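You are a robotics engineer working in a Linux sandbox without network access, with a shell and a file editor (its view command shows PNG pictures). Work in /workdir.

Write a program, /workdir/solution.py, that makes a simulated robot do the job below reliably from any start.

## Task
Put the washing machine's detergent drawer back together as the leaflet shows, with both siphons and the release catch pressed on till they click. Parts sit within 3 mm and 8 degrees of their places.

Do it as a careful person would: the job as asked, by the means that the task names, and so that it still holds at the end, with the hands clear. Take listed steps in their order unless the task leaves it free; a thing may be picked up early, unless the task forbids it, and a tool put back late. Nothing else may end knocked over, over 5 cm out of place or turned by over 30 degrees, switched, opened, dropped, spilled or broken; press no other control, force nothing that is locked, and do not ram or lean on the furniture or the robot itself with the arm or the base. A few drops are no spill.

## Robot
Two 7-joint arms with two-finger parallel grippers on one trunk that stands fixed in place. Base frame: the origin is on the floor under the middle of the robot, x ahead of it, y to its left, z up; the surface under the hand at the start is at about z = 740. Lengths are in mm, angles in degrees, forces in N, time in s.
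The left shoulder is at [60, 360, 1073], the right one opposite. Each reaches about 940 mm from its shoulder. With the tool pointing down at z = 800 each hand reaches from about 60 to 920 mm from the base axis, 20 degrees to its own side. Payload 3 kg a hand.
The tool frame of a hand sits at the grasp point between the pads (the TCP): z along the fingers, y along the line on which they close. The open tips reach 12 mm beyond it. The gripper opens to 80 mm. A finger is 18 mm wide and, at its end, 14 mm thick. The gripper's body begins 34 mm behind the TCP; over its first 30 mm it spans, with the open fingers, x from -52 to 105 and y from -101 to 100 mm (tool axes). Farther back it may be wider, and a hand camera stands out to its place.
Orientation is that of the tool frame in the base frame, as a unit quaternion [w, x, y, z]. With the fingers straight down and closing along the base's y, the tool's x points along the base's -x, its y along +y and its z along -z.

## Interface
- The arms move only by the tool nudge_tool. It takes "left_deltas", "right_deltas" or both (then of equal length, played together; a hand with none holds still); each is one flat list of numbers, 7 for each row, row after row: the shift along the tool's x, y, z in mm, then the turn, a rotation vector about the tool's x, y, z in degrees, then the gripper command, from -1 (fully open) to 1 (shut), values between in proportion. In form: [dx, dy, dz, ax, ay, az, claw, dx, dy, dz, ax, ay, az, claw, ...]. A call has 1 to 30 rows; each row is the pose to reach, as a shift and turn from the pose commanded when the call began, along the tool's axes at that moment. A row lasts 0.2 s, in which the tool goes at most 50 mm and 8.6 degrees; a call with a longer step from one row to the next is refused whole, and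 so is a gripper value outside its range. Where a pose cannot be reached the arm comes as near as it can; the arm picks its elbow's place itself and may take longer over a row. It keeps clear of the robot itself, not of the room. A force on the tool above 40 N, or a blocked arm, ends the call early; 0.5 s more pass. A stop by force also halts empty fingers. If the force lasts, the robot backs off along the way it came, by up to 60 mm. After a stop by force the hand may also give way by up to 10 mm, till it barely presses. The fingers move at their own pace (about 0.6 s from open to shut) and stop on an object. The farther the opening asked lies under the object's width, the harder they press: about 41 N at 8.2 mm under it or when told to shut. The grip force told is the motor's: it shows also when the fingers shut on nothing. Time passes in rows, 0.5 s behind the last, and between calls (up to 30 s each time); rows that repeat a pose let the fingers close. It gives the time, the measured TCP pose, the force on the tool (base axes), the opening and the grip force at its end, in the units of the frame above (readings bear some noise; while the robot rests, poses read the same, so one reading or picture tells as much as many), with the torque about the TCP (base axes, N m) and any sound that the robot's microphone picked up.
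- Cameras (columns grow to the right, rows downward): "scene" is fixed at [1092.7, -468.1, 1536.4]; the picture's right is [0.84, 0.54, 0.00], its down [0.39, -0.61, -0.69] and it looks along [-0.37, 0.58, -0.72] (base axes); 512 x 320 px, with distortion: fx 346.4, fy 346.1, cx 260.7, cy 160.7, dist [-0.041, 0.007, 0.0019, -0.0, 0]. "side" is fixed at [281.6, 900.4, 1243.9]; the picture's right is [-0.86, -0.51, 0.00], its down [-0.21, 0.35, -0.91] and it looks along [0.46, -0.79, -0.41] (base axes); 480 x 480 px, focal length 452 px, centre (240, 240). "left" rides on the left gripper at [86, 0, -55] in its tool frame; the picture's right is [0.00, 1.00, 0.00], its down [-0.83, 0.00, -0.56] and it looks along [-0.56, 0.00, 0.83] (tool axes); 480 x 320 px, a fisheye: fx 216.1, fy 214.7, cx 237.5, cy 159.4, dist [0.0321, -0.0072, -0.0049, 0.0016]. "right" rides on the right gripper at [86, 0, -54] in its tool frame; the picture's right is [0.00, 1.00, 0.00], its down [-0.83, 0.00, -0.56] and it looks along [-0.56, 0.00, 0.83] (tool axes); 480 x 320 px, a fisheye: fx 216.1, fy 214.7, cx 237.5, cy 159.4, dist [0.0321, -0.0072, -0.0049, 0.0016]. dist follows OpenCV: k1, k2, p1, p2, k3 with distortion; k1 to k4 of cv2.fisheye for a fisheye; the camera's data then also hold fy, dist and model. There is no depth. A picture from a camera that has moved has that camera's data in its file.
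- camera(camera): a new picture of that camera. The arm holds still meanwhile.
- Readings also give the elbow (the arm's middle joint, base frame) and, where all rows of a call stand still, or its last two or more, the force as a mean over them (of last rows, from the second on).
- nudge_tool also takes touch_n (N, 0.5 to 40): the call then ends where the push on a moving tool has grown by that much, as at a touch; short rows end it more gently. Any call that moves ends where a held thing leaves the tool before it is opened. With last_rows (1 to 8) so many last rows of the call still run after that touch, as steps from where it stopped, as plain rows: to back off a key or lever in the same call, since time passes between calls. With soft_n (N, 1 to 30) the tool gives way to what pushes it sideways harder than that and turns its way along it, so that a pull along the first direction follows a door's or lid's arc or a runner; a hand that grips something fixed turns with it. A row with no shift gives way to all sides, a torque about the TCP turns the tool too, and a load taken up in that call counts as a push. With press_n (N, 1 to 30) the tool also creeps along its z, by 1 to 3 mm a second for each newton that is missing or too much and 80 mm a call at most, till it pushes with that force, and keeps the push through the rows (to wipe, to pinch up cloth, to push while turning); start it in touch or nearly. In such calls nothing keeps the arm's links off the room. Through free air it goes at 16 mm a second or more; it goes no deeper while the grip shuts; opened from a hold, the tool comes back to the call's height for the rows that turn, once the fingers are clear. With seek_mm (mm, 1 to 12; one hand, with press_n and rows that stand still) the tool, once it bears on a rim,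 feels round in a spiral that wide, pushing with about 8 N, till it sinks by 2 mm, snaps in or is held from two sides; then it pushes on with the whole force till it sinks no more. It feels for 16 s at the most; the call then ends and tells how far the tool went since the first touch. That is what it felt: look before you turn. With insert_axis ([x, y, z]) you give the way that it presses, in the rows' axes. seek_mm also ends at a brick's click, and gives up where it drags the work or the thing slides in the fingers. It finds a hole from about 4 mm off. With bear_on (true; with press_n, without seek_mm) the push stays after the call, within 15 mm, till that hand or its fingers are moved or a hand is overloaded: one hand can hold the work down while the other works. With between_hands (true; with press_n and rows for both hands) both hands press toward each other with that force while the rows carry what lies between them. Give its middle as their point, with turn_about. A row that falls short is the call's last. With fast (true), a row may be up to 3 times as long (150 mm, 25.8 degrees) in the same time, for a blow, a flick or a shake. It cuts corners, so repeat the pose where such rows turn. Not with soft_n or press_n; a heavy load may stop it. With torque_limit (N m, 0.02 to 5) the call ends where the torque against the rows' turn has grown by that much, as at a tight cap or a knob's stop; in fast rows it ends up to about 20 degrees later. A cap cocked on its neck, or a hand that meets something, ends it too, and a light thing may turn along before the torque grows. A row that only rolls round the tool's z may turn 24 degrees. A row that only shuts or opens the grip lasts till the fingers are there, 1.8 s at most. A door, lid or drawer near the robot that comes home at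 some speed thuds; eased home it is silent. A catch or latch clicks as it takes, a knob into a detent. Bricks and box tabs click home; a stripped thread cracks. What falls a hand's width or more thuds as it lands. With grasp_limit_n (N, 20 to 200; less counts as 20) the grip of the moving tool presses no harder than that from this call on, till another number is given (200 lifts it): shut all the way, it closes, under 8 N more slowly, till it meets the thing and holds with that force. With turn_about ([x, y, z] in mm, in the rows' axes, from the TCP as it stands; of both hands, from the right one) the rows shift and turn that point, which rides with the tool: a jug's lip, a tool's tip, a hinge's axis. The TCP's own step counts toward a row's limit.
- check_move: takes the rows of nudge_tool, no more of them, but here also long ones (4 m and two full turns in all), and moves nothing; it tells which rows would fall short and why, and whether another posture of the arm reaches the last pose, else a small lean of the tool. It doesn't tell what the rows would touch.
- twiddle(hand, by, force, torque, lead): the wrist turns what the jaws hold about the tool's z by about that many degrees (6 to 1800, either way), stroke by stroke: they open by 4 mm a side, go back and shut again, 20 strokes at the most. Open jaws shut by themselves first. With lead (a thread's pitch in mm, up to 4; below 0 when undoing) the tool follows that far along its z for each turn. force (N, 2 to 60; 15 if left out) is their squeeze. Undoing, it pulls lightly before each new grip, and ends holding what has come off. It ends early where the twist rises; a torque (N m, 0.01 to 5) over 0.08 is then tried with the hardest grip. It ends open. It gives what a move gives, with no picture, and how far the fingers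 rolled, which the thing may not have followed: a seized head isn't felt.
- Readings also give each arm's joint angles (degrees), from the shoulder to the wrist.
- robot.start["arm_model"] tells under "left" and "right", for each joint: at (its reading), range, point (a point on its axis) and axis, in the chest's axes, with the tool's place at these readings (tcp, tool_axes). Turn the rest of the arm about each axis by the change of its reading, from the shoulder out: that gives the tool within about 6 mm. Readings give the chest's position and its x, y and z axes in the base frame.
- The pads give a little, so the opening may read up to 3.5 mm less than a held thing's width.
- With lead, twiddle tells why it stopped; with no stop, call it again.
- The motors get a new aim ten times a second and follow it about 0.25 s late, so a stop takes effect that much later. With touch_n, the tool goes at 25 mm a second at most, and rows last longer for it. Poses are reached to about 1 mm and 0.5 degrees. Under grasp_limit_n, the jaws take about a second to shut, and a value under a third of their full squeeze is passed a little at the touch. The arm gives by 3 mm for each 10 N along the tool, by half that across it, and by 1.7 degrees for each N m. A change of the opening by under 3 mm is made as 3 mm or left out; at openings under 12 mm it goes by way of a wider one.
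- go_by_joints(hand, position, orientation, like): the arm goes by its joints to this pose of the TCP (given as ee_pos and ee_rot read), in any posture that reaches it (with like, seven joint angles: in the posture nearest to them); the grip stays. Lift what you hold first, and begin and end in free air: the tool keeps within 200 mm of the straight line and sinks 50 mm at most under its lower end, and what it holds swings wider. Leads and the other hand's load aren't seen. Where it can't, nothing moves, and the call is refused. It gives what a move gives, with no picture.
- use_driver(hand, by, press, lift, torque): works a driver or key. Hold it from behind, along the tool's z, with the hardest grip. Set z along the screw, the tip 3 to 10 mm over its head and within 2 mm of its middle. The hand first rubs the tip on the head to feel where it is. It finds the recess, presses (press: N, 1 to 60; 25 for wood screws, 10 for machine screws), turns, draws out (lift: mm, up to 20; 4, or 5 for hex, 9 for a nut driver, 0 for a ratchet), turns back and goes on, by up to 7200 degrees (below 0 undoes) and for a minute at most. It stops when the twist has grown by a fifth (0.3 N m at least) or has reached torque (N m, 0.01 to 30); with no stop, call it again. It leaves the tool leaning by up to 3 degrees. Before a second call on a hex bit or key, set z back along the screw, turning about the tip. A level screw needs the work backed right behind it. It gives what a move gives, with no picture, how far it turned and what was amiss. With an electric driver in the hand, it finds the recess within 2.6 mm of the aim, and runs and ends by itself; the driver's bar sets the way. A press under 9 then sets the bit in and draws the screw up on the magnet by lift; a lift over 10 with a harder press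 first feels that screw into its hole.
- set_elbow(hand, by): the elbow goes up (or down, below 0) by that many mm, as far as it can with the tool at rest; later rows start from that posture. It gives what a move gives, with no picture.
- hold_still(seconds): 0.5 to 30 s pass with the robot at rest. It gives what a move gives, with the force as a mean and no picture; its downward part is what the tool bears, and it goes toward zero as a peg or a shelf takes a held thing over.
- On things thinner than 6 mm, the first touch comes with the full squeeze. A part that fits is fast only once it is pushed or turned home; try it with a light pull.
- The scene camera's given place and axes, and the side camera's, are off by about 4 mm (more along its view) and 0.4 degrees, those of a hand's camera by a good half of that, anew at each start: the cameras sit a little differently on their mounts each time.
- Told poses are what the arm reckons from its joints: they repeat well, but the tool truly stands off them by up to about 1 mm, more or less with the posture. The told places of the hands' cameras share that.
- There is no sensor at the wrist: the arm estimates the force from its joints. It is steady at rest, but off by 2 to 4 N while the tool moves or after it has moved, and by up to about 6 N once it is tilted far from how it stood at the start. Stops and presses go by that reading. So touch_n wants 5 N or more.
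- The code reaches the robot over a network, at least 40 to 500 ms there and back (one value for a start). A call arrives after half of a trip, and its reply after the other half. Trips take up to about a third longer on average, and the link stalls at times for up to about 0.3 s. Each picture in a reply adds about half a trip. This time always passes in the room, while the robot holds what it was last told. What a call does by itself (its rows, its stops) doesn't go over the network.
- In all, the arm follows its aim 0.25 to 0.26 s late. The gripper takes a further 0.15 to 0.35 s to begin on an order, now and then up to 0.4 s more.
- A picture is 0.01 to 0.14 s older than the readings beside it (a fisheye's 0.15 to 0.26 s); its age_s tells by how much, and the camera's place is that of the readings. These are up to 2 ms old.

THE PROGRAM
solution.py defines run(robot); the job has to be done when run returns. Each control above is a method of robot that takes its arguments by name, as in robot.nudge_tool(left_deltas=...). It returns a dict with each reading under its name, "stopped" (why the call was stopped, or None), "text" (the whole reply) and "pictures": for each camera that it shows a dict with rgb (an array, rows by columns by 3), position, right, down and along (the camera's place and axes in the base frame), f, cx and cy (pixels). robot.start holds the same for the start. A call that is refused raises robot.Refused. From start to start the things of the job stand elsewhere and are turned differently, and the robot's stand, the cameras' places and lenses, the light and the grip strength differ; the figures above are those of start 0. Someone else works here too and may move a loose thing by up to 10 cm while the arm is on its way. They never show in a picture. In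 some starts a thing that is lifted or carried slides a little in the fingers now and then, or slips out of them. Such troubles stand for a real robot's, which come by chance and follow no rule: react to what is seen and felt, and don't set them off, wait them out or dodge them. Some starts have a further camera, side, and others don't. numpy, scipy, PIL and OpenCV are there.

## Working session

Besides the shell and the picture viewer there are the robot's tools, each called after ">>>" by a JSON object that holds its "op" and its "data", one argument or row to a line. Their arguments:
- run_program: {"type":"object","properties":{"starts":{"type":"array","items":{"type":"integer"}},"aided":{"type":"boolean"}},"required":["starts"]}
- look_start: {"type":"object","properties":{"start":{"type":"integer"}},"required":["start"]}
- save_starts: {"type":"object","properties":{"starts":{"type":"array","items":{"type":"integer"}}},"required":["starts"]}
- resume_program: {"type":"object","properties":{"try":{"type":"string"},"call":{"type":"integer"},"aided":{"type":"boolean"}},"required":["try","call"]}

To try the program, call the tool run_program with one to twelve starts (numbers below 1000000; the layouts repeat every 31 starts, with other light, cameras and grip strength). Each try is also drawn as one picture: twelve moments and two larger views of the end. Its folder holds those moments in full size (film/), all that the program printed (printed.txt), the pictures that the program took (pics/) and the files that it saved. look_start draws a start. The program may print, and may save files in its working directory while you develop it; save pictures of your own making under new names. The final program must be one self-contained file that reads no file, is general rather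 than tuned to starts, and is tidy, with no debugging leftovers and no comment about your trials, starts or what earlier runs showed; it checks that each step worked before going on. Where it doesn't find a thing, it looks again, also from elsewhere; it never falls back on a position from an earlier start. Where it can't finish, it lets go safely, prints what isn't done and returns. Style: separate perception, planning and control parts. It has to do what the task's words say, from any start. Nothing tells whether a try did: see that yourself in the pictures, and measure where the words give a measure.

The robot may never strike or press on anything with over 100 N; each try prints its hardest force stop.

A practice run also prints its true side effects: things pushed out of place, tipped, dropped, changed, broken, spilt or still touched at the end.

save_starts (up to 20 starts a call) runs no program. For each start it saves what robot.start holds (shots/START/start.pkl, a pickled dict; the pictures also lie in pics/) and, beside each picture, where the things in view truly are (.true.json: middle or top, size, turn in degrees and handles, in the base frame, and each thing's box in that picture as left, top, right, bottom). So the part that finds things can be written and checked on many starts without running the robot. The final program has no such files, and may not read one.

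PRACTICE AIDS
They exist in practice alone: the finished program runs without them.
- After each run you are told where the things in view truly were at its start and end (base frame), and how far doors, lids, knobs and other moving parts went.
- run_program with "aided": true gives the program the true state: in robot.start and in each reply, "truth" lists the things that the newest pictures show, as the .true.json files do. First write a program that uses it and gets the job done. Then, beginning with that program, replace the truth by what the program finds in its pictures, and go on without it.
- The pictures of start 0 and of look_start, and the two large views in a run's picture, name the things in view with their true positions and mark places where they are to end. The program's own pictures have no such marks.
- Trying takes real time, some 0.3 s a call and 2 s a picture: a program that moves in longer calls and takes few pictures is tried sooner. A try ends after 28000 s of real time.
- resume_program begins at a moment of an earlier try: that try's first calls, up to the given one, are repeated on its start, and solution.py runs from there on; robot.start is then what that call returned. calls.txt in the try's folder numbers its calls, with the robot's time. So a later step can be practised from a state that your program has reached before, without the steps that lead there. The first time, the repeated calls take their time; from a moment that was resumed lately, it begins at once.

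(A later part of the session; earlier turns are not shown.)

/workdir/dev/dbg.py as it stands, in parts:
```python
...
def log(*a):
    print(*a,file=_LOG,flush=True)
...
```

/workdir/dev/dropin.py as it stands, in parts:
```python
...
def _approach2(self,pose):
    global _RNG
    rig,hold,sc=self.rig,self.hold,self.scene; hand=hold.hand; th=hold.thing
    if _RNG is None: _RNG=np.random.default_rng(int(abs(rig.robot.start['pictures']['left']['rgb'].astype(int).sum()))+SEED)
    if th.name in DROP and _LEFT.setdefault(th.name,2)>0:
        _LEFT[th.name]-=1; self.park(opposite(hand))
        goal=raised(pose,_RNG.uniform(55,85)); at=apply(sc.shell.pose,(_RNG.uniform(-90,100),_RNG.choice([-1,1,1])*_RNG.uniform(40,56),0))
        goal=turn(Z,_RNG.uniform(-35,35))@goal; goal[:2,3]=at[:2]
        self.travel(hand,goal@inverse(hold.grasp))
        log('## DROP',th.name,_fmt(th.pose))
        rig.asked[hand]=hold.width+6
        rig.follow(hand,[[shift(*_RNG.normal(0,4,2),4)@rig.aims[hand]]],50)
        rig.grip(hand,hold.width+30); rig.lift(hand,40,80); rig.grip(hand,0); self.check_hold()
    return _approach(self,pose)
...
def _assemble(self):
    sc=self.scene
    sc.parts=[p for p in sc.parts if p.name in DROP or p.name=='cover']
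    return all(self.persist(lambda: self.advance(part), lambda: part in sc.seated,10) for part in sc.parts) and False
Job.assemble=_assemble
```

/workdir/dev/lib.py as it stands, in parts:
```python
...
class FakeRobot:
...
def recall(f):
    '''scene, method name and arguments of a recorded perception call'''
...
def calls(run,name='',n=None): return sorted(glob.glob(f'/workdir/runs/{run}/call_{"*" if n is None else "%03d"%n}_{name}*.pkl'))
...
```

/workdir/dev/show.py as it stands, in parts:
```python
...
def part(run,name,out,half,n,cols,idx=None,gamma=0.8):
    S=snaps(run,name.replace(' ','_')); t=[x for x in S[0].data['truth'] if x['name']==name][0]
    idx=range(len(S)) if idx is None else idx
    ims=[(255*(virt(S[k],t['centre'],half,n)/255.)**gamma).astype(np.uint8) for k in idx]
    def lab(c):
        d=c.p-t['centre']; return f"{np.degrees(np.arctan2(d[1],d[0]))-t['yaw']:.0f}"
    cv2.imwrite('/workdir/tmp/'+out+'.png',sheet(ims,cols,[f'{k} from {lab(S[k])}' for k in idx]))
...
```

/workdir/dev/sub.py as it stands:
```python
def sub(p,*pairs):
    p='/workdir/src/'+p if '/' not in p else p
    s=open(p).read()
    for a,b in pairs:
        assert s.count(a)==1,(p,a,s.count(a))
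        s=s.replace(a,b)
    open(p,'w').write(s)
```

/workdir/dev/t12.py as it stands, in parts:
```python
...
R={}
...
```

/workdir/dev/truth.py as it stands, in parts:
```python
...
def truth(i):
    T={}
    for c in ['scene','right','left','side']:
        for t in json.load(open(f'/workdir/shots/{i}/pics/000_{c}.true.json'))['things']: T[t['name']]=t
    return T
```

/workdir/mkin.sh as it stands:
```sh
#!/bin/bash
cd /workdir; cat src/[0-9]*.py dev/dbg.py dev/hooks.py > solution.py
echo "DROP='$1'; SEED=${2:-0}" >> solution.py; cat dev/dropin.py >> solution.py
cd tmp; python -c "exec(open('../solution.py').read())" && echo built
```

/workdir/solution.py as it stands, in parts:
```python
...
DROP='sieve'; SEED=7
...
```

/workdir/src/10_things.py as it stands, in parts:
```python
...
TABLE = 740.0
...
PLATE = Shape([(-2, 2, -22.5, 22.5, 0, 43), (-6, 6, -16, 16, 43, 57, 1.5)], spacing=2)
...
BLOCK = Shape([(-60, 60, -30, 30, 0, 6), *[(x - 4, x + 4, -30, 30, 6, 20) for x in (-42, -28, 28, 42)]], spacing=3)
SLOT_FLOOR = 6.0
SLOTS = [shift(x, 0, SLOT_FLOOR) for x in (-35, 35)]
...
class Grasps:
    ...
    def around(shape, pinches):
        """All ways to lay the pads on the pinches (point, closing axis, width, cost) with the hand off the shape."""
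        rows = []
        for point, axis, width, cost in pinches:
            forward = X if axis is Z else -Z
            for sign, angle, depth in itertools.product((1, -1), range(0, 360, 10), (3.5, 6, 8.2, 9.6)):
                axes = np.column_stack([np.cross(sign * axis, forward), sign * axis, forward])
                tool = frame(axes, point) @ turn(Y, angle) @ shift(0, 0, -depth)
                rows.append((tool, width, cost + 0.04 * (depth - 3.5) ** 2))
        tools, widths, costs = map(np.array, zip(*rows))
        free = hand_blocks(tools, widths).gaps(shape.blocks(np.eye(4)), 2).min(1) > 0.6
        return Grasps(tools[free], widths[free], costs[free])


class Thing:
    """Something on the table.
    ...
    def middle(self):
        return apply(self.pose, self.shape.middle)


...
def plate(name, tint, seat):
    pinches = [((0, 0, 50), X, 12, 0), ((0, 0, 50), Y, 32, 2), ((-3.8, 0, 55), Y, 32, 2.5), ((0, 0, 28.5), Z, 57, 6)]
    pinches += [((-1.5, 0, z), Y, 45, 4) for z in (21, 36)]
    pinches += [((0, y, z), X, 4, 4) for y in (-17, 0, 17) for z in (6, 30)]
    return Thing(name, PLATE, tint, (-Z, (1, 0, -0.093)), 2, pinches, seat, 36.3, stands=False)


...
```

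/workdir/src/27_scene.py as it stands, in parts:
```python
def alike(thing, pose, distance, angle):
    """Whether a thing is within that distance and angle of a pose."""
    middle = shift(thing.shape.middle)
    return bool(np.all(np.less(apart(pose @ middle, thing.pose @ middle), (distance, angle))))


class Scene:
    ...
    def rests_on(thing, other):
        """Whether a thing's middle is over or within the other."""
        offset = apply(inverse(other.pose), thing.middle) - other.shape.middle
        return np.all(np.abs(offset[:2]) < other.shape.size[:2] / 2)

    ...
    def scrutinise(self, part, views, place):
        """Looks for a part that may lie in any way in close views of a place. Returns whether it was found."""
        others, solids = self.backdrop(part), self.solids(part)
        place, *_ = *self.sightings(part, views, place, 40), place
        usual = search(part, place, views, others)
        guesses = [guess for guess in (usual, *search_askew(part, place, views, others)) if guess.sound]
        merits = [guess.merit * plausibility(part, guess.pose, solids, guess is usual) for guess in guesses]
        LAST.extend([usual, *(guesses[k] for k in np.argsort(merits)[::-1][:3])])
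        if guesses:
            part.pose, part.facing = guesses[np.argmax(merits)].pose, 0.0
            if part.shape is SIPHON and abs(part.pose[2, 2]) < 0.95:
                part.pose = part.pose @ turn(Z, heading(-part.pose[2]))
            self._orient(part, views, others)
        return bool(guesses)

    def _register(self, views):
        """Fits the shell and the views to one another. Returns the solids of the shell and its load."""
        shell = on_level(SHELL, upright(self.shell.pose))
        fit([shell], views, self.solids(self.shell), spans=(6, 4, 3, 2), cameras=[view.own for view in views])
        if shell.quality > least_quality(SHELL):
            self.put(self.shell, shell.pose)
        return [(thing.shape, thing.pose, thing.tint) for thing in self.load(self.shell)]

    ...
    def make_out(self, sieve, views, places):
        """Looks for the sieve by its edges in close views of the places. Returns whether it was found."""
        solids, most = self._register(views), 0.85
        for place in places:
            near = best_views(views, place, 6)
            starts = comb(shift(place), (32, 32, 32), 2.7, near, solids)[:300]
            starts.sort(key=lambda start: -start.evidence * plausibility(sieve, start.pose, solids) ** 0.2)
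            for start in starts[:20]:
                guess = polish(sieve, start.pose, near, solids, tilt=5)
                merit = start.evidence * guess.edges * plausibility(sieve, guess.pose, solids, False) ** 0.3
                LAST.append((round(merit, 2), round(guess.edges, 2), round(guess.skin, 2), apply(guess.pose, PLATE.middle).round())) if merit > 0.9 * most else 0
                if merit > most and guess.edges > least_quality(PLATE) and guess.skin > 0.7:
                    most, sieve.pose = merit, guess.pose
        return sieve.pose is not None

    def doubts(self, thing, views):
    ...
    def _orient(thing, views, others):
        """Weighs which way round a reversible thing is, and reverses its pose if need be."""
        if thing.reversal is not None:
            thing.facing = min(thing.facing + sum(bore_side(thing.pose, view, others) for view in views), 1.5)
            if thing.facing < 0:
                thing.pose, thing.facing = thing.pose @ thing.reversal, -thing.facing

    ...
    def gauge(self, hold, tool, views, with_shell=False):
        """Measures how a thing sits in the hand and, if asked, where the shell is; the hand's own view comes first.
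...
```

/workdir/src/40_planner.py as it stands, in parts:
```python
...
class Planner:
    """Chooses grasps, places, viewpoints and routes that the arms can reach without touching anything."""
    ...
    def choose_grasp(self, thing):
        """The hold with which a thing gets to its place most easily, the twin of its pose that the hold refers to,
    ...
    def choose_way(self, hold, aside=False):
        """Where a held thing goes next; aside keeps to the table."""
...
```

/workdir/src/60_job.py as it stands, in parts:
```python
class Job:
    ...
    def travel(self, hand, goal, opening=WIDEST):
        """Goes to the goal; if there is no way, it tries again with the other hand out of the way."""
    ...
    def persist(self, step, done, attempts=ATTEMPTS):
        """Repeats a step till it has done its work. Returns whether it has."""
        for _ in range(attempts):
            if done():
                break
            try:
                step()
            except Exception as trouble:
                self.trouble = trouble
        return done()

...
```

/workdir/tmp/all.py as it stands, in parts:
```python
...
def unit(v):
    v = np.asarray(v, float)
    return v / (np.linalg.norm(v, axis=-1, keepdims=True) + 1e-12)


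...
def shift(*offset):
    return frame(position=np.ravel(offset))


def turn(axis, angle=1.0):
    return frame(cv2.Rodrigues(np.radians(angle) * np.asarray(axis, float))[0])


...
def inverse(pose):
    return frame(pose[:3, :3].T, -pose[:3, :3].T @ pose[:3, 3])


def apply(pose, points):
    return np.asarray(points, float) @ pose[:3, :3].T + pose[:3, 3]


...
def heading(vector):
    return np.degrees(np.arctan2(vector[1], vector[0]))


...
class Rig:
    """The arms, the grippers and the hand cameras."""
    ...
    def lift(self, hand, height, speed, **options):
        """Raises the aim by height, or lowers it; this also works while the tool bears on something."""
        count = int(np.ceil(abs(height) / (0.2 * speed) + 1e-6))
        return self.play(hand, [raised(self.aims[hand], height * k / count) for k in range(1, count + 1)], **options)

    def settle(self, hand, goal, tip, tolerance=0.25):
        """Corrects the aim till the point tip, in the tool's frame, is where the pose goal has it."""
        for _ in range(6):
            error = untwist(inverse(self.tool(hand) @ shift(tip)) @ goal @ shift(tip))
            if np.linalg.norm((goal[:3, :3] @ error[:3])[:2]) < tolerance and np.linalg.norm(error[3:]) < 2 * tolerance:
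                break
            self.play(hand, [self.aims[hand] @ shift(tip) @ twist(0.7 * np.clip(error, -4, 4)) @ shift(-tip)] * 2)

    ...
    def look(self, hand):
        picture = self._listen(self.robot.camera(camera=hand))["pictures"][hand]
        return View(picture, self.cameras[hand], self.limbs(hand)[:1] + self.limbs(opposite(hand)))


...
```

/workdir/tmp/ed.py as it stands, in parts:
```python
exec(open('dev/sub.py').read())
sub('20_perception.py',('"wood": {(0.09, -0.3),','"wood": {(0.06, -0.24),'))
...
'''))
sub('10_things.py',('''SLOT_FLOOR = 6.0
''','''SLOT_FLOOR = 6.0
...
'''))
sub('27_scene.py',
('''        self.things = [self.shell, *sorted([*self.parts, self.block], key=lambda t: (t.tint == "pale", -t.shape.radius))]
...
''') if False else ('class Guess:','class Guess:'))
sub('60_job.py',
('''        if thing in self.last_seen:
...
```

```bash
cd /workdir; for s in 0 1 19 27 30 35 37 40 5 7 10 33; do echo "=== $s"; grep -E '^(## DROP|!! |-- make_out|-- choose_grasp \(sieve|-- scrutinise.*-> True|-- track \(sieve)' runs/030_start$s/log.txt | sed -n '/DROP/,$p' | head -9 | sed -E 's/-> (True|False) \(.*\) (\[|<)/-> \1 \2/; s/  +/ /g' | awk '{ if (length($0)>170) print substr($0,1,50) " ... " substr($0,length($0)-100); else print }'; done
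```

```text
=== 0
## DROP sieve [458.3 -35.8 825.5 y101.5 t0.0]
!! SETBACK the sieve slipped out of the fingers
-- make_out (sieve (v57 v58 v59 v60 v61 v62 v63 v6 ...  v75 v76) ([523.61 -82.55 788.16] [531.52 -42.51 764.2 ] [439.18 17.11 795.93])) -> False None 107.8s
!! SETBACK the sieve is not to be seen
-- make_out (sieve (v93 v94 v95 v96 v97 v98 v99 v1 ... 111 v112) ([401.91 -84.27 796.1 ] [546.15 -70.09 764.1 ] [415.61 -50.97 768.11])) -> False None 71.7s
!! SETBACK the sieve is not to be seen
-- make_out (sieve (v129 v130 v131 v132 v133 v134  ...  v147 v148) ([428.63 -8.78 792.05] [550.49 66.51 772.2 ] [398.17 -82.72 767.94])) -> False None 82.6s
!! SETBACK the sieve is not to be seen
-- make_out (sieve (v165 v166 v167 v168 v169 v170  ...  v183 v184) ([439.32 -56.39 771.95] [430.16 -5.08 796.01] [398.2 -82.71 767.87])) -> False None 76.1s
=== 1
## DROP sieve [548.1 -134.2 829.2 y-84.0 t0.4]
!! SETBACK the sieve slipped out of the fingers
-- scrutinise (sieve (v29 v30 v31)) -> True [597.8 -78.1 742.0 y-19.7 t84.7] err [-0.51 0.13 -0.37] tilt 85 10.9s
-- choose_grasp (sieve) -> (Hold(right sieve w32) [597.8 -78.1 742.0 y-19.7 t84.7] [0.0 0.0 0.0 y0.0 t0.0]) 4.7s
-- track (sieve v32) -> True [597.8 -78.1 741.8 y-19.7 t84.7] err [-0.5 0.13 -0.6 ] tilt 85 0.2s
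-- track (sieve v33) -> True [598.1 -78.4 741.3 y-19.6 t84.7] err [-0.24 -0.05 -1.07] tilt 85 0.2s
## DROP sieve [529.6 -37.3 825.5 y71.4 t0.2]
!! SETBACK the sieve slipped out of the fingers
-- make_out (sieve (v58 v59 v60 v61 v62 v63 v64 v6 ... 46.88 -66.79 779.36])) -> True [531.4 -6.2 757.5 y-175.3 t86.6] err [ 3.1 -0.27 10.15] tilt 85 101.7s
=== 19
## DROP sieve [494.7 142.6 808.4 y-166.0 t0.3]
!! SETBACK the sieve slipped out of the fingers
-- scrutinise (sieve (v26 v27 v28)) -> True [366.8 196.6 741.8 y-11.7 t84.7] err [ 0.52 -0.4 -0.53] tilt 85 11.1s
-- choose_grasp (sieve) -> None 0.8s
-- choose_grasp (sieve) -> (Hold(left sieve w32) [366.8 196.6 741.8 y-11.7 t84.7] [0.0 0.0 0.0 y0.0 t0.0]) 1.0s
-- choose_grasp (sieve) -> (Hold(right sieve w32) [366.8 196.6 741.8 y-11.7 t84.7] [0.0 0.0 0.0 y0.0 t0.0]) 4.5s
-- track (sieve v33) -> True [366.4 197.4 741.5 y-11.9 t84.6] err [ 0.16 0.33 -0.81] tilt 85 0.3s
-- track (sieve v34) -> True [366.4 196.8 741.4 y-11.8 t84.6] err [ 0.1 -0.37 -0.9 ] tilt 85 0.2s
-- track (sieve v36) -> True [524.4 -234.5 741.6 y149.9 t84.6] err [-0.17 -0.28 -0.73] tilt 85 0.2s
=== 27
## DROP sieve [489.5 -32.5 826.3 y76.5 t0.4]
!! SETBACK the sieve slipped out of the fingers
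-- make_out (sieve (v55 v56 v57 v58 v59 v60 v61 v6 ...  v73 v74) ([ 446.98 -124.37 763.75] [466.6 6.41 794.96] [448.74 -91.98 795.55])) -> False None 104.6s
!! SETBACK the sieve is not to be seen
-- make_out (sieve (v91 v92 v93 v94 v95 v96 v97 v9 ...  v110) ([ 450.59 -104.4 783.3 ] [ 530.38 -135.19 775.54] [557.22 -99.55 751.33])) -> False None 74.0s
!! SETBACK the sieve is not to be seen
-- make_out (sieve (v127 v128 v129 v130 v131 v132  ... v146) ([ 449.85 -108.25 795.32] [ 530.38 -135.17 775.55] [557.22 -99.52 751.36])) -> False None 81.3s
!! SETBACK the sieve is not to be seen
-- make_out (sieve (v163 v164 v165 v166 v167 v168  ... 181 v182) ([ 446.68 -103.76 775.38] [557.25 -99.58 751.44] [508.9 59.71 766.45])) -> False None 76.2s
=== 30
## DROP sieve [556.9 -12.7 800.4 y171.5 t0.3]
!! SETBACK the sieve slipped out of the fingers
-- make_out (sieve (v117 v118 v119 v120 v121 v122  ... [607.56 -48.73 772.28])) -> True [517.1 -16.1 743.2 y6.7 t83.5] err [ 0.64 -0.55 -2.55] tilt 85 72.9s
-- choose_grasp (sieve) -> None 1.8s
!! SETBACK no hand can take the sieve
-- make_out (sieve (v164 v165 v166 v167 v168 v169  ...  [652.35 6.49 780.38])) -> True [517.0 -16.0 744.3 y14.3 t83.5] err [ 0.62 -0.77 -1.46] tilt 85 78.2s
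-- choose_grasp (sieve) -> None 2.9s
!! SETBACK no hand can take the sieve
-- make_out (sieve (v211 v212 v213 v214 v215 v216  ... [607.49 -48.78 772.21])) -> True [516.6 -14.8 744.3 y11.5 t83.0] err [ 0.14 0.53 -1.26] tilt 85 62.0s
=== 35
## DROP sieve [406.0 129.9 816.9 y123.2 t0.2]
!! SETBACK the sieve slipped out of the fingers
-- make_out (sieve (v54 v55 v56 v57 v58 v59 v60 v6 ... 385.33 16.66 759.44])) -> True [410.8 137.6 780.1 y-10.0 t84.7] err [-0.4 -0.31 -0.25] tilt 84 106.7s
-- choose_grasp (sieve) -> (Hold(left sieve w32) [410.8 137.6 780.1 y-10.0 t84.7] [0.0 0.0 0.0 y0.0 t0.0]) 2.8s
-- track (sieve v74) -> True [410.5 137.5 780.2 y-9.2 t84.6] err [-0.83 -0.17 -0.17] tilt 84 0.2s
-- track (sieve v75) -> True [410.0 137.1 780.2 y-9.6 t84.7] err [-1.27 -0.74 -0.1 ] tilt 84 0.2s
## DROP sieve [515.6 4.4 803.7 y76.5 t0.4]
!! SETBACK the sieve slipped out of the fingers
-- make_out (sieve (v100 v101 v102 v103 v104 v105  ... [385.35 16.49 759.09])) -> True [512.7 -45.6 746.6 y110.0 t86.5] err [ 0.77 -0.2 -0.68] tilt 85 75.0s
=== 37
## DROP sieve [496.4 7.8 802.7 y-8.1 t0.2]
!! SETBACK the sieve slipped out of the fingers
-- make_out (sieve (v51 v52 v53 v54 v55 v56 v57 v5 ... 34] [397.88 34.03 768.33])) -> True [528.2 10.9 747.1 y6.5 t85.9] err [-0.27 -0.6 0.17] tilt 85 98.9s
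-- choose_grasp (sieve) -> None 4.2s
!! SETBACK no hand can take the sieve
-- make_out (sieve (v95 v96 v97 v98 v99 v100 v101  ... 6] [401.1 22.52 772.13])) -> True [528.3 10.9 746.6 y3.8 t86.1] err [-0.18 -0.42 -0.44] tilt 85 80.8s
-- choose_grasp (sieve) -> None 3.2s
!! SETBACK no hand can take the sieve
-- make_out (sieve (v139 v140 v141 v142 v143 v144  ... 2] [413. 38.52 784.14])) -> True [528.1 11.7 747.0 y21.5 t86.2] err [-0.28 -0.14 -0.09] tilt 85 79.0s
=== 40
## DROP sieve [521.9 -30.1 819.9 y0.8 t0.1]
!! SETBACK the sieve slipped out of the fingers
-- make_out (sieve (v48 v49 v50 v51 v52 v53 v54 v5 ... 6.57 -38.71 767.49])) -> True [528.3 -30.5 746.5 y-14.1 t86.8] err [-0.35 -0.42 -0.95] tilt 85 101.4s
-- choose_grasp (sieve) -> None 2.5s
!! SETBACK no hand can take the sieve
-- make_out (sieve (v92 v93 v94 v95 v96 v97 v98 v9 ...  [387.34 27.87 759.87])) -> True [528.1 -29.8 746.5 y10.8 t86.9] err [-0.73 0.56 -0.91] tilt 85 81.2s
-- choose_grasp (sieve) -> None 3.1s
!! SETBACK no hand can take the sieve
-- make_out (sieve (v136 v137 v138 v139 v140 v141  ...  [387.42 27.8 759.83])) -> True [528.4 -30.3 746.3 y11.4 t85.9] err [-0.21 -0.42 -0.63] tilt 85 79.4s
=== 5
## DROP sieve [621.1 -7.0 812.7 y134.4 t0.1]
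!! SETBACK the sieve slipped out of the fingers
-- scrutinise (sieve (v26 v27 v28)) -> True [664.0 -45.0 752.6 y45.3 t46.0] err [-1.84 0.9 0.34] tilt 47 13.7s
-- choose_grasp (sieve) -> (Hold(left sieve w32) [664.0 -45.0 752.6 y-134.7 t46.0] [0.0 0.0 0.0 y0.0 t0.0]) 1.5s
-- track (sieve v29) -> True [665.7 -45.8 752.7 y-135.3 t46.1] err [-0.33 0.16 0.47] tilt 47 0.2s
-- track (sieve v30) -> True [665.4 -45.8 752.9 y-134.6 t46.1] err [-0.41 0.02 0.69] tilt 47 0.2s
!! SETBACK the sieve slipped out of the fingers
-- scrutinise (sieve (v33 v34 v35)) -> True [729.9 -32.8 742.1 y-139.3 t84.7] err [-0.63 -0.28 -0.25] tilt 85 14.0s
-- choose_grasp (sieve) -> (Hold(right sieve w45) [729.9 -32.8 742.1 y-139.3 t84.7] [0.0 0.0 0.0 y0.0 t0.0]) 4.8s
=== 7
## DROP sieve [563.2 13.0 802.4 y-25.6 t0.7]
!! SETBACK the sieve slipped out of the fingers
-- scrutinise (sieve (v26 v27 v28)) -> True [572.8 -140.9 742.2 y115.3 t84.8] err [-0.31 0.74 -0.24] tilt 85 13.9s
-- choose_grasp (sieve) -> (Hold(left sieve w32) [572.8 -140.9 742.2 y115.3 t84.8] [0.0 0.0 0.0 y0.0 t0.0]) 4.5s
-- track (sieve v29) -> True [573.7 -141.5 742.6 y114.8 t84.9] err [0.93 0.36 0.15] tilt 85 0.3s
-- track (sieve v30) -> True [574.0 -141.6 742.7 y114.9 t84.9] err [1.21 0.26 0.25] tilt 85 0.2s
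## DROP sieve [506.4 4.0 822.0 y20.1 t0.0]
!! SETBACK the sieve slipped out of the fingers
-- make_out (sieve (v55 v56 v57 v58 v59 v60 v61 v6 ... 3] [498.35 20.88 780.27])) -> True [478.4 -7.4 746.1 y84.5 t45.4] err [0.88 1.82 2.16] tilt 46 101.4s
=== 10
## DROP sieve [558.0 -10.1 806.3 y94.5 t0.3]
!! SETBACK the sieve slipped out of the fingers
-- scrutinise (sieve (v26 v27 v28)) -> True [406.0 -143.2 741.1 y102.2 t84.7] err [ 0.07 0.57 -1.27] tilt 85 14.8s
-- choose_grasp (sieve) -> (Hold(right sieve w32) [406.0 -143.2 741.1 y102.2 t84.7] [0.0 0.0 0.0 y0.0 t0.0]) 3.9s
-- track (sieve v29) -> True [406.1 -143.3 741.3 y101.8 t84.7] err [ 0.4 0.5 -1.07] tilt 85 0.1s
-- track (sieve v30) -> True [405.9 -143.8 741.2 y101.9 t84.7] err [ 0.19 -0.01 -1.16] tilt 85 0.1s
## DROP sieve [580.0 -153.6 827.3 y39.0 t0.3]
!! SETBACK the sieve slipped out of the fingers
-- scrutinise (sieve (v33 v34 v35)) -> True [801.7 -235.5 741.7 y179.9 t84.7] err [ 0.37 0.81 -0.7 ] tilt 85 15.3s
=== 33
## DROP sieve [571.1 120.1 803.4 y-176.1 t0.1]
!! SETBACK the sieve slipped out of the fingers
-- scrutinise (sieve (v26 v27 v28)) -> True [649.3 43.1 741.9 y166.3 t84.8] err [-0.29 0.84 -0.46] tilt 85 11.4s
-- choose_grasp (sieve) -> (Hold(left sieve w45) [649.3 43.1 741.9 y166.3 t84.8] [0.0 0.0 0.0 y0.0 t0.0]) 3.6s
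-- track (sieve v29) -> True [649.4 42.9 742.0 y166.2 t84.8] err [-0.2 0.57 -0.42] tilt 85 0.2s
-- track (sieve v30) -> True [649.7 43.1 741.6 y166.2 t84.7] err [ 0.13 0.67 -0.75] tilt 85 0.2s
-- track (sieve v32) -> True [416.2 -166.3 741.8 y-30.0 t84.7] err [ 0.86 0.63 -0.53] tilt 85 0.2s
-- choose_grasp (sieve) -> (Hold(right sieve w32) [416.2 -166.3 741.8 y-30.0 t84.7] [0.0 0.0 0.0 y0.0 t0.0]) 4.5s
-- track (sieve v33) -> True [415.5 -166.6 741.8 y-29.4 t84.8] err [ 0.36 0.62 -0.61] tilt 85 0.2s
```

```bash
cd /workdir && python - <<'P'
exec(open('dev/sub.py').read())
sub('10_things.py',('forward = X if axis is Z else -Z','forward = np.cross(Y, axis) if axis[2] else -Z'),
('''    return Thing(name, PLATE, tint, (-Z, (1, 0, -0.093)), 2,''','''    lying = unit((1, 0, -0.093))
    pinches.append(((-0.6, 0, 28.5), np.cross(lying, Y), 57.5, 10))
    return Thing(name, PLATE, tint, (-Z, lying), 2,'''))
sub('27_scene.py',('''    def _register(''','''    def _bed(self, part):
        """Makes a part's pose exact if it rests on the shell's floor in one of its usual ways."""
        if self.shell.pose is not None and self.rests_on(part, self.shell):
            for rest in part.rests:
                yaw = heading((part.pose @ inverse(rest))[:3, 0])
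                pose = shift(*part.middle[:2], TABLE + SHELL_FLOOR) @ turn(Z, yaw) @ rest
                if alike(part, pose, 3, 8):
                    part.pose = pose

    def _register('''),
('''                    most, sieve.pose = merit, guess.pose
''','''                    most, sieve.pose = merit, guess.pose
                    self._bed(sieve)
'''),
('''            self._orient(part, views, others)
        return bool(guesses)''','''            self._bed(part)
            self._orient(part, views, others)
        return bool(guesses)'''))
sub('10_things.py',('SLOT_FLOOR = 6.0','SHELL_FLOOR, SLOT_FLOOR = 3.0, 6.0'))
P
cat > dev/t94.py <<'P'
exec(open('/workdir/dev/t75.py').read().split('if __name__')[0])
from multiprocessing import Pool
def job(s):
    run=f'030_start{s}'; f=calls(run,'make_out')[-1]; sc,name,a=recall(f); th=a[0]
    T=a[1][-1].truth.get('fluff sieve') or a[1][0].truth['fluff sieve']
    ok=sc.make_out(th,a[1],sorted(a[2],key=lambda p:np.linalg.norm(p-T['centre']))[:1])
    rig=Rig(FakeRobot(s)); rig.reading=a[1][-1].data; p=Planner(rig,sc); ch=ok and p.choose_grasp(th); out=''
    if ch:
        tool=ch[1]@inverse(ch[0].grasp)@ch[2]; w=p.choose_way(ch[0]); out=f'{ch[0].hand} {ch[0].width} tool {tool[:3,3]} {tool[:3,2]} way {w.cost:.1f} {w.home} {w.taker and w.taker.width} {w.pose[:3,3]}'
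    return f"{s} {ok and (th.middle-T['centre'])} {ok and apply(inverse(sc.shell.pose),th.middle)} {out}"
with Pool(2) as p:
    for r in p.imap(job,[30,37,40,35,1,19]): print(r)
P
timeout 560 python dev/t94.py; sed -n 161,277p src/40_planner.py
```

```text
30 [ 0.18  1.   -1.37] [15.32 49.88  7.74] 
37 [-0.16 -0.3  -0.31] [33.24 49.23  8.33] left 57.5 tool [500.55   3.48 758.88] [ 0.03  0.02 -1.  ] way 20.2 False None [ 425.81 -224.58  741.99]
40 [-0.68  0.49 -1.29] [38.77 48.52  7.78] 
35 [ 0.59 -0.07 -1.37] [-78.45 -48.78   7.51] 
1 [ 1.32 -0.3  -1.45] [-78.32  49.87   8.42] 
19 [12.1  -1.9  16.58] [-73.41  55.61  25.88] 
    def spots(self, part, hand, origin):
        """A few free places on the table at which the hand may put a part down, and their costs."""
        scene, radius = self.scene, part.shape.radius
        spots = level_grid((600, 0, TABLE), (160, 440), 20).reshape(-1, 3)
        spots = spots[((spots[:, :2] > scene.low + radius + 40) & (spots[:, :2] < scene.high - radius - 40)).all(1)]
        gaps = DISC.blocks(np.array([shift(spot) for spot in spots])).gaps(self.obstacles(part), 200)[:, 0] - radius
        costs = np.where(gaps > 10, (np.maximum(120 - gaps, 0) / 55) ** 2, np.inf)
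        for end in (origin, origin if scene.shell.pose is None else scene.shell.middle):
            costs += np.linalg.norm(spots - end, axis=1) / 400
        if part is not scene.due and scene.due.pose is not None:
            costs += (np.maximum(250 + radius - np.linalg.norm(spots - scene.due.middle, axis=1), 0) / 40) ** 2
        ranks, best = costs + self.remoteness(hand, spots), []
        for _ in range(4):
            best.append(ranks.argmin())
            ranks[np.linalg.norm(spots - spots[best[-1]], axis=1) < 110] = np.inf
        return spots[best], costs[best]

    def relays(self, part, hand, origin):
        """Poses on the table at which the hand may put a part down, and the cost of getting it home from each."""
        grasps, obstacles = part.grasps, self.obstacles(part)
        rests = part.rests[0 if part.stands else 1:]
        resting = np.array([slant(raised(rest, TABLE) @ grasps.tools, grasps.widths) for rest in rests])
        seated = {h: 2 * self.efforts(part, h, self.scene.shell.pose @ part.seat)[0] for h in HANDS}
        left = (resting + np.min(list(seated.values()), 0) + grasps.costs).min(1) + self.RELAY
        for _ in range(3):
            relayed = (resting + left[:, None]).min(0) + self.RELAY
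            left = np.minimum(left, (resting + relayed + grasps.costs).min(1) + self.RELAY)
        spots, merits = self.spots(part, hand, origin)
        places = np.array([shift(spot) @ turn(Z, angle) for spot in spots for angle in range(0, 360, 30)])
        poses, costs = [], []
        for rest, slants in zip(rests, resting):
            onward = np.full(len(places), np.inf)
            for h in HANDS:
                totals = slants + grasps.costs + np.minimum(seated[h], relayed)
                best = np.argsort(totals)[:6]
                strains = self.strain(h, (places[:, None] @ rest @ grasps.tools[best]).reshape(-1, 4, 4),
                                      np.tile(grasps.widths[best], len(places)), obstacles)
                onward = np.minimum(onward, (strains.reshape(len(places), -1) + totals[best]).min(1))
            poses.append(places @ rest)
            costs.append(onward + np.repeat(merits, 12) + self.RELAY)
        return np.concatenate(poses), np.concatenate(costs)

    def _handover(self, part, hand, tools, widths, costs):
        """The cheapest way to pass a part in the air to the other hand, in a hold that gets it home."""
        other, grasps, obstacles = opposite(hand), part.grasps, self.obstacles(part)
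        seated = 2 * self.efforts(part, other, self.scene.shell.pose @ part.seat)[0] + grasps.costs
        best = lowest(seated, 240 // part.fold)
        takes = (np.array(part.twins)[:, None] @ grasps.tools[best]).reshape(-1, 4, 4)
        best, mine = np.tile(best, part.fold), lowest(costs, 120)

        def passage(tool, width):
            return Blocks.join([hand_blocks(tool @ shift(0, 0, -back), width) for back in (0, 15, 35)])
        taking = passage(takes, grasps.widths[best])
        gaps = [taking.gaps(passage(tools[[k]], widths[k])[0], 12).min(1) for k in mine]
        gaps = np.reshape(gaps, (len(mine), len(takes)))
        bounds = np.where(gaps > 2.5, costs[mine, None] + seated[best] + (12 - gaps) / 3, np.inf)
        bounds[:, taking.gaps(part.shape.blocks(np.eye(4)), 2).min(1) < 0.5] = np.inf
        pairs = np.unravel_index(lowest(bounds.ravel(), 120), bounds.shape)
        way = Way()
        for k, j, bound in zip(mine[pairs[0]], pairs[1], bounds[pairs] + self.HANDOVER):
            if bound + 1 > way.cost:
                break
            left, right = (tools[k], takes[j])[::1 if hand == "left" else -1]
            across = unit(right[:3, 2] - left[:3, 2])
            side = unit(np.cross(across, left[:3, 2] + right[:3, 2] + 0.01 * left[:3, 0]))
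            meeting = frame(np.c_[side, across, np.cross(side, across)], (left + right)[:3, 3] / 2)
            poses = self.MEETINGS @ inverse(meeting)
            totals = bound + self.strain(hand, poses @ tools[k], widths[k], obstacles, room=30)
            totals += self.strain(other, poses @ takes[j], grasps.widths[best[j]], obstacles, room=30)
            if totals.min() < way.cost:
                taker = Hold(other, part, inverse(takes[j]), grasps.widths[best[j]])
                way = Way(totals.min(), k, poses[totals.argmin()], taker=taker)
        return way

    def _topple(self, part, hand, tools, widths, costs, origin):
        """The cheapest way to set a part on the table just as it is held, and let it come to rest as it will."""
        spots, merits = self.spots(part, hand, origin)
        angles, obstacles, way = range(0, 360, 30), self.obstacles(part), Way()
        for k in lowest(costs, 12):
            held = DOWN @ inverse(tools[k])
            height = max(-apply(held, part.shape.corners)[:, 2].min(), 15)
            placed = np.array([shift(spot + height * Z) @ turn(Z, angle) @ DOWN for spot in spots for angle in angles])
            totals = self.strain(hand, placed, widths[k], obstacles) + np.repeat(merits, len(angles))
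            totals += costs[k] + self.TOPPLE
            if totals.min() < way.cost:
                way = Way(totals.min(), k, placed[totals.argmin()] @ inverse(tools[k]))
        return way

    def _onward(self, thing, hand, tools, widths, costs, origin, aside=False):
        """The cheapest way on for a thing that the hand holds with one of some grasps."""
        obstacles = self.obstacles(*self.scene.load(thing))

        def best_of(poses, remaining, weight=1, home=False):
            placed = (poses[:, None] @ tools).reshape(-1, 4, 4)
            each = np.tile(widths, len(poses))
            bounds = (remaining[:, None] + costs).ravel() + weight * slant(placed, each)
            cost, index = cheapest(bounds, lambda some: weight * self.strain(hand, placed[some], each[some], obstacles))
            return Way() if index is None else Way(cost, index % len(tools), poses[index // len(tools)], home)
        if thing is self.scene.shell:
            poses, remaining = self.shell_places()
            return best_of(poses[1:], remaining[1:])
        if self.scene.shell.pose is None:
            return self._topple(thing, hand, tools, widths, costs, origin)
        due = thing is self.scene.due and not aside
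        seats = self.scene.shell.pose @ thing.seat @ np.array(thing.twins)
        ways = [best_of(seats, np.zeros(thing.fold), 2, True) if due else Way()]

        def dearer_than(extra):
            return min(way.cost for way in ways) > costs.min() + extra + 2
        if dearer_than(self.RELAY):
            ways.append(best_of(*self.relays(thing, hand, origin)))
        if due and dearer_than(self.HANDOVER):
            ways.append(self._handover(thing, hand, tools, widths, costs))
        if dearer_than(self.TOPPLE):
            ways.append(self._topple(thing, hand, tools, widths, costs, origin))
        return min(ways, key=lambda way: way.cost)
```

```bash
cd /workdir && python - <<'P'
exec(open('dev/sub.py').read())
sub('10_things.py',('57.5, 10','58, 10'),('SHELL_FLOOR, SLOT_FLOOR = 3.0','SHELL_FLOOR, SLOT_FLOOR = 4.0'))
sub('27_scene.py',('''            for rest in part.rests:
                yaw''','''            for rest in (rest @ twin for rest in part.rests for twin in part.twins):
                yaw'''),('alike(part, pose, 3, 8)','alike(part, pose, 3, 6)'))
P
sed -i 's/\[30,37,40,35,1,19\]/[30,37,40,35]/' dev/t94.py; timeout 560 python dev/t94.py; for s in 30 37 40; do ls runs/030_start$s/state_* | tr '\n' ' ' | sed 's/runs[^ ]*state_//g'; grep -n -m1 -A4 "## DROP" runs/030_start$s/log.txt | cut -c1-150; done; ls dev/*.py | grep -v '/t[0-9]'
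```

```text
30 [ 0.18  1.   -0.37] [15.33 49.88  8.74] 
37 [-0.16 -0.3  -0.37] [33.24 49.23  8.27] left 58 tool [500.89   3.71 757.43] [-0. -0. -1.] way 20.2 False None [ 425.81 -224.58  741.99]
40 [-0.68  0.49 -0.37] [38.77 48.52  8.7 ] left 58 tool [501.38 -39.49 757.43] [-0. -0. -1.] way 21.5 False None [ 425.81 -244.58  741.99]
35 [ 0.59 -0.07 -0.37] [-78.45 -48.78   8.51] 
0034.pkl 0052.pkl 0062.pkl 0111.pkl 0125.pkl 0163.pkl 0322.pkl 0330.pkl 0483.pkl 0633.pkl 0789.pkl 0928.pkl 1067.pkl 472:## DROP sieve [556.9 -12.7 800.4 y171.5 t0.3]
473-  [327] t=851.6 nudge r n=4  [558.1, -10.0, 863.8] F [-0.7, 0.0, -2.3] o 18.4 q [29, 25, 6, 120, 10, 29, -57]
474-  [328] t=853.3 nudge r n=3  [558.1, -10.1, 863.7] F [-0.6, 0.0, -2.3] o 42.3 q [29, 25, 6, 120, 10, 29, -57]
475-  [329] t=854.7 nudge r n=3  [557.8, -10.4, 903.7] F [1.3, 0.3, -2.2] o 42.3 q [28, 20, 6, 120, 10, 34, -56]
476-  [330] t=856.5 nudge r n=3  [557.9, -10.3, 903.7] F [1.2, 0.3, -2.1] o 0.0 q [28, 20, 6, 120, 10, 34, -56]
0034.pkl 0038.pkl 0062.pkl 0098.pkl 0117.pkl 0261.pkl 0401.pkl 0541.pkl 0680.pkl 0819.pkl 0958.pkl 1099.pkl 1240.pkl 192:## DROP sieve [496.4 7.8 802.7 y-8.1 t0.2]
193-  [114] t=226.8 nudge r n=1  [494.0, 9.3, 859.6] F [-0.9, -0.2, -1.2] o 18.2 q [40, 22, 1, 123, -1, 35, -41]
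194-  [115] t=228.5 nudge r n=3  [494.1, 9.3, 859.7] F [-1.2, -0.4, -1.1] o 42.2 q [39, 22, 1, 123, 0, 35, -42]
195-  [116] t=229.7 nudge r n=3  [493.9, 9.3, 899.6] F [-0.4, 0.3, -1.9] o 42.2 q [39, 18, 2, 123, 0, 40, -42]
196-  [117] t=231.6 nudge r n=3  [493.9, 9.6, 899.7] F [-0.4, 0.4, -1.5] o 0.0 q [39, 18, 2, 123, -1, 40, -41]
0034.pkl 0052.pkl 0089.pkl 0109.pkl 0246.pkl 0384.pkl 0529.pkl 0669.pkl 0809.pkl 0951.pkl 1089.pkl 1225.pkl 167:## DROP sieve [521.9 -30.1 819.9 y0.8 t0.1]
168-  [106] t=201.1 nudge r n=4  [518.8, -26.7, 877.6] F [0.7, 0.3, -2.1] o 18.2 q [34, 20, 2, 124, -1, 36, -54]
169-  [107] t=202.7 nudge r n=3  [518.8, -26.7, 877.6] F [0.7, 0.3, -2.1] o 42.3 q [34, 20, 2, 124, -1, 36, -54]
170-  [108] t=204.0 nudge r n=3  [518.7, -27.4, 917.9] F [0.7, 1.0, -1.8] o 42.3 q [34, 15, 2, 124, -1, 41, -54]
171-  [109] t=205.9 nudge r n=3  [518.7, -27.3, 917.6] F [0.7, 1.0, -1.8] o 0.0 q [34, 15, 2, 123, -1, 41, -54]
dev/base.py
dev/cam.py
dev/collect.py
dev/dbg.py
dev/drop.py
dev/dropin.py
dev/drops.py
dev/e1.py
dev/e2.py
dev/e3.py
dev/e4.py
dev/e5.py
dev/gu.py
dev/hooks.py
dev/lay.py
dev/lib.py
dev/mc.py
dev/mock.py
dev/pl.py
dev/rewrap.py
dev/rt.py
dev/score.py
dev/show.py
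dev/skew.py
dev/slips.py
dev/stats.py
dev/sub.py
dev/truth.py
dev/v.py
dev/vg.py
```

```bash
cd /workdir && python - <<'P'
exec(open('dev/sub.py').read())
sub('60_job.py',('''        """Repeats a step till it has done its work. Returns whether it has."""
        for _ in range(attempts):
            if done():
                break
            try:
                step()
            except Exception as trouble:
                self.trouble = trouble
        return done()''','''        """Repeats a step till it has done its work, or keeps failing in the same way. Returns whether it is done."""
        repeats = 0
        for _ in range(attempts):
            if done() or repeats > 3:
                break
            try:
                step()
                repeats = 0
            except Exception as trouble:
                repeats, self.trouble = repeats + 1 if str(trouble) == self.trouble else 0, str(trouble)
        return done()'''))
s=open('dev/dropin.py').read()
s=s.replace("        self.travel(hand,goal@","""        if SEED>=100:
            _LEFT[th.name]=0; R=inverse(sc.shell.pose)@pose; R[:3,3]=0; y=th.seat[1,3]
            self.travel(hand,sc.shell.pose@shift(15,y,55)@R@inverse(hold.grasp)); sc.gauge(hold,rig.tool(hand),[rig.look(hand)],with_shell=True)
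            goal=sc.shell.pose@shift(15,y,44)@turn(Y,12)@R
        self.travel(hand,goal@""").replace("        log('## DROP'","        if SEED>=100: rig.settle(hand,goal@inverse(hold.grasp),hold.grasp[:3,3]); rig.lift(hand,-34,20,touch_n=8)\n        log('## DROP'").replace("seated,10)","seated,6)")
open('dev/dropin.py','w').write(s)
P
./mkin.sh "sieve gate" 100
```

```text
built
```

>>> {"op": "run_program", "data": {
  "starts": [1,5,7,19,37,40],
  "aided": true
}}

```text
start 1: the program ran to its end; ended at 981 s after 469 calls; force stops 0; side effects: none; picture: runs/031_start1/film.png
truly, at the start (base frame, mm): detergent drawer shell middle [540.0, -203.0, 760.0], turned -79.0 degrees; liquid gate middle [817.0, -219.0, 774.0], turned -79.0 degrees; fluff sieve middle [830.0, -288.0, 774.0], turned -79.0 degrees; tab basket middle [583.0, -527.0, 767.0], turned 99.0 degrees; siphon cover middle [793.0, 231.0, 750.0], turned 173.0 degrees; front panel middle [512.0, 266.0, 773.0], turned 71.0 degrees; blue siphon middle [643.0, 171.0, 749.0], turned -166.0 degrees; green siphon middle [764.0, 107.0, 749.0], turned 77.0 degrees; release catch middle [725.0, -166.0, 751.0], turned -122.0 degrees
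truly, at the end (base frame, mm): detergent drawer shell middle [500.0, -115.0, 760.0], turned -79.0 degrees; liquid gate middle [452.0, -130.0, 773.0], turned -79.0 degrees; fluff sieve middle [566.0, -195.0, 772.0], turned 101.0 degrees; tab basket middle [583.0, -527.0, 767.0], turned 99.0 degrees; siphon cover middle [496.0, -92.0, 784.0], turned 101.0 degrees; front panel middle [512.0, 266.0, 773.0], turned 71.0 degrees; blue siphon middle [643.0, 171.0, 749.0], turned -166.0 degrees; green siphon middle [764.0, 107.0, 749.0], turned 77.0 degrees; release catch middle [725.0, -166.0, 751.0], turned -122.0 degrees
The drawer is put together.

start 5: the program ran to its end; ended at 2053 s after 818 calls; force stops 0; side effects: none; picture: runs/031_start5/film.png
truly, at the start (base frame, mm): detergent drawer shell middle [613.0, 23.0, 760.0], turned -15.0 degrees; liquid gate middle [818.0, -261.0, 774.0], turned -82.0 degrees; fluff sieve middle [827.0, -331.0, 774.0], turned -82.0 degrees; tab basket middle [727.0, -178.0, 767.0], turned -59.0 degrees; siphon cover middle [710.0, 234.0, 750.0], turned 163.0 degrees; front panel middle [579.0, 390.0, 773.0], turned -20.0 degrees; blue siphon middle [828.0, 88.0, 749.0], turned 151.0 degrees; green siphon middle [871.0, -116.0, 749.0], turned -18.0 degrees; release catch middle [814.0, -181.0, 751.0], turned -48.0 degrees; slotted block middle [823.0, -296.0, 750.0], turned -82.0 degrees
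truly, at the end (base frame, mm): detergent drawer shell middle [537.0, 8.0, 760.0], turned -46.0 degrees; liquid gate middle [818.0, -261.0, 774.0], turned -82.0 degrees; fluff sieve middle [580.0, 33.0, 749.0], turned -46.0 degrees; tab basket middle [727.0, -178.0, 767.0], turned -59.0 degrees; siphon cover middle [521.0, 23.0, 784.0], turned 134.0 degrees; front panel middle [579.0, 390.0, 773.0], turned -20.0 degrees; blue siphon middle [828.0, 88.0, 749.0], turned 151.0 degrees; green siphon middle [871.0, -116.0, 749.0], turned -18.0 degrees; release catch middle [814.0, -181.0, 751.0], turned -48.0 degrees
Not fitted: sieve, gate. The last setback: no hand can take the sieve.

start 7: the program ran to its end; ended at 1017 s after 444 calls; force stops 0; side effects: none; picture: runs/031_start7/film.png
truly, at the start (base frame, mm): detergent drawer shell middle [605.0, 23.0, 760.0], turned 145.0 degrees; liquid gate middle [781.0, -328.0, 774.0], turned -78.0 degrees; fluff sieve middle [795.0, -397.0, 774.0], turned -78.0 degrees; tab basket middle [593.0, -284.0, 767.0], turned -61.0 degrees; siphon cover middle [731.0, 408.0, 750.0], turned 110.0 degrees; front panel middle [539.0, 310.0, 773.0], turned 51.0 degrees; blue siphon middle [793.0, 125.0, 749.0], turned 166.0 degrees; green siphon middle [903.0, -418.0, 749.0], turned -124.0 degrees; release catch middle [867.0, -40.0, 751.0], turned 46.0 degrees; slotted block middle [788.0, -363.0, 750.0], turned -78.0 degrees; drawer leaflet middle [1037.0, -154.0, 873.0], turned -81.0 degrees
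truly, at the end (base frame, mm): detergent drawer shell middle [529.0, 59.0, 760.0], turned 175.0 degrees; liquid gate middle [527.0, 108.0, 772.0], turned -6.0 degrees; fluff sieve middle [434.0, 19.0, 772.0], turned 175.0 degrees; tab basket middle [593.0, -284.0, 767.0], turned -61.0 degrees; siphon cover middle [551.0, 57.0, 784.0], turned -5.0 degrees; front panel middle [539.0, 310.0, 773.0], turned 51.0 degrees; blue siphon middle [793.0, 125.0, 749.0], turned 166.0 degrees; green siphon middle [903.0, -418.0, 749.0], turned -124.0 degrees; release catch middle [867.0, -40.0, 751.0], turned 46.0 degrees
The drawer is put together.

start 19: the program ran to its end; ended at 858 s after 415 calls; force stops 0; side effects: none; picture: runs/031_start19/film.png
truly, at the start (base frame, mm): detergent drawer shell middle [603.0, 53.0, 760.0], turned 170.0 degrees; liquid gate middle [710.0, -209.0, 774.0], turned -83.0 degrees; fluff sieve middle [718.0, -279.0, 774.0], turned -83.0 degrees; tab basket middle [803.0, -65.0, 767.0], turned -157.0 degrees; siphon cover middle [866.0, 378.0, 750.0], turned -6.0 degrees; front panel middle [553.0, 480.0, 773.0], turned 77.0 degrees; blue siphon middle [804.0, 236.0, 749.0], turned -80.0 degrees; green siphon middle [641.0, -74.0, 749.0], turned 147.0 degrees; release catch middle [721.0, -410.0, 751.0], turned 154.0 degrees; slotted block middle [714.0, -244.0, 750.0], turned -83.0 degrees
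truly, at the end (base frame, mm): detergent drawer shell middle [508.0, 102.0, 760.0], turned -175.0 degrees; liquid gate middle [498.0, 150.0, 773.0], turned 5.0 degrees; fluff sieve middle [421.0, 46.0, 772.0], turned -175.0 degrees; tab basket middle [803.0, -65.0, 767.0], turned -157.0 degrees; siphon cover middle [530.0, 104.0, 784.0], turned -175.0 degrees; front panel middle [553.0, 480.0, 773.0], turned 77.0 degrees; blue siphon middle [804.0, 236.0, 749.0], turned -80.0 degrees; green siphon middle [641.0, -74.0, 749.0], turned 147.0 degrees; release catch middle [721.0, -410.0, 751.0], turned 154.0 degrees
The drawer is put together.

start 37: the program ran to its end; ended at 908 s after 417 calls; force stops 0; side effects: none; picture: runs/031_start37/film.png
truly, at the start (base frame, mm): detergent drawer shell middle [733.0, 9.0, 760.0], turned -89.0 degrees; liquid gate middle [851.0, -228.0, 774.0], turned -124.0 degrees; fluff sieve middle [812.0, -286.0, 774.0], turned -124.0 degrees; tab basket middle [726.0, -477.0, 767.0], turned -8.0 degrees; siphon cover middle [801.0, 248.0, 750.0], turned -175.0 degrees; front panel middle [553.0, 341.0, 773.0], turned 75.0 degrees; blue siphon middle [869.0, 65.0, 749.0], turned 155.0 degrees; green siphon middle [563.0, -59.0, 749.0], turned 119.0 degrees; release catch middle [672.0, -246.0, 751.0], turned -43.0 degrees
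truly, at the end (base frame, mm): detergent drawer shell middle [507.0, 104.0, 760.0], turned -179.0 degrees; liquid gate middle [500.0, 153.0, 773.0], turned 1.0 degrees; fluff sieve middle [417.0, 54.0, 772.0], turned -179.0 degrees; tab basket middle [726.0, -477.0, 767.0], turned -8.0 degrees; siphon cover middle [529.0, 104.0, 784.0], turned 1.0 degrees; front panel middle [553.0, 341.0, 773.0], turned 75.0 degrees; blue siphon middle [869.0, 65.0, 749.0], turned 155.0 degrees; green siphon middle [563.0, -59.0, 749.0], turned 119.0 degrees; release catch middle [672.0, -246.0, 751.0], turned -43.0 degrees
The drawer is put together.

start 40: the program ran to its end; ended at 888 s after 431 calls; force stops 0; side effects: none; picture: runs/031_start40/film.png
truly, at the start (base frame, mm): detergent drawer shell middle [696.0, 2.0, 760.0], turned 171.0 degrees; liquid gate middle [823.0, -169.0, 774.0], turned -126.0 degrees; fluff sieve middle [781.0, -225.0, 774.0], turned -126.0 degrees; tab basket middle [692.0, -341.0, 767.0], turned -64.0 degrees; siphon cover middle [807.0, 326.0, 750.0], turned 65.0 degrees; front panel middle [811.0, 160.0, 773.0], turned 96.0 degrees; blue siphon middle [680.0, 240.0, 749.0], turned -43.0 degrees; green siphon middle [864.0, 11.0, 749.0], turned -53.0 degrees; release catch middle [642.0, -144.0, 751.0], turned 92.0 degrees; slotted block middle [802.0, -197.0, 750.0], turned -126.0 degrees
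truly, at the end (base frame, mm): detergent drawer shell middle [527.0, 21.0, 760.0], turned -159.0 degrees; liquid gate middle [504.0, 64.0, 773.0], turned -159.0 degrees; fluff sieve middle [460.0, -56.0, 772.0], turned 21.0 degrees; tab basket middle [692.0, -341.0, 767.0], turned -64.0 degrees; siphon cover middle [548.0, 29.0, 784.0], turned 21.0 degrees; front panel middle [811.0, 160.0, 773.0], turned 96.0 degrees; blue siphon middle [680.0, 240.0, 749.0], turned -43.0 degrees; green siphon middle [864.0, 11.0, 749.0], turned -53.0 degrees; release catch middle [642.0, -144.0, 751.0], turned 92.0 degrees
The drawer is put together.
```

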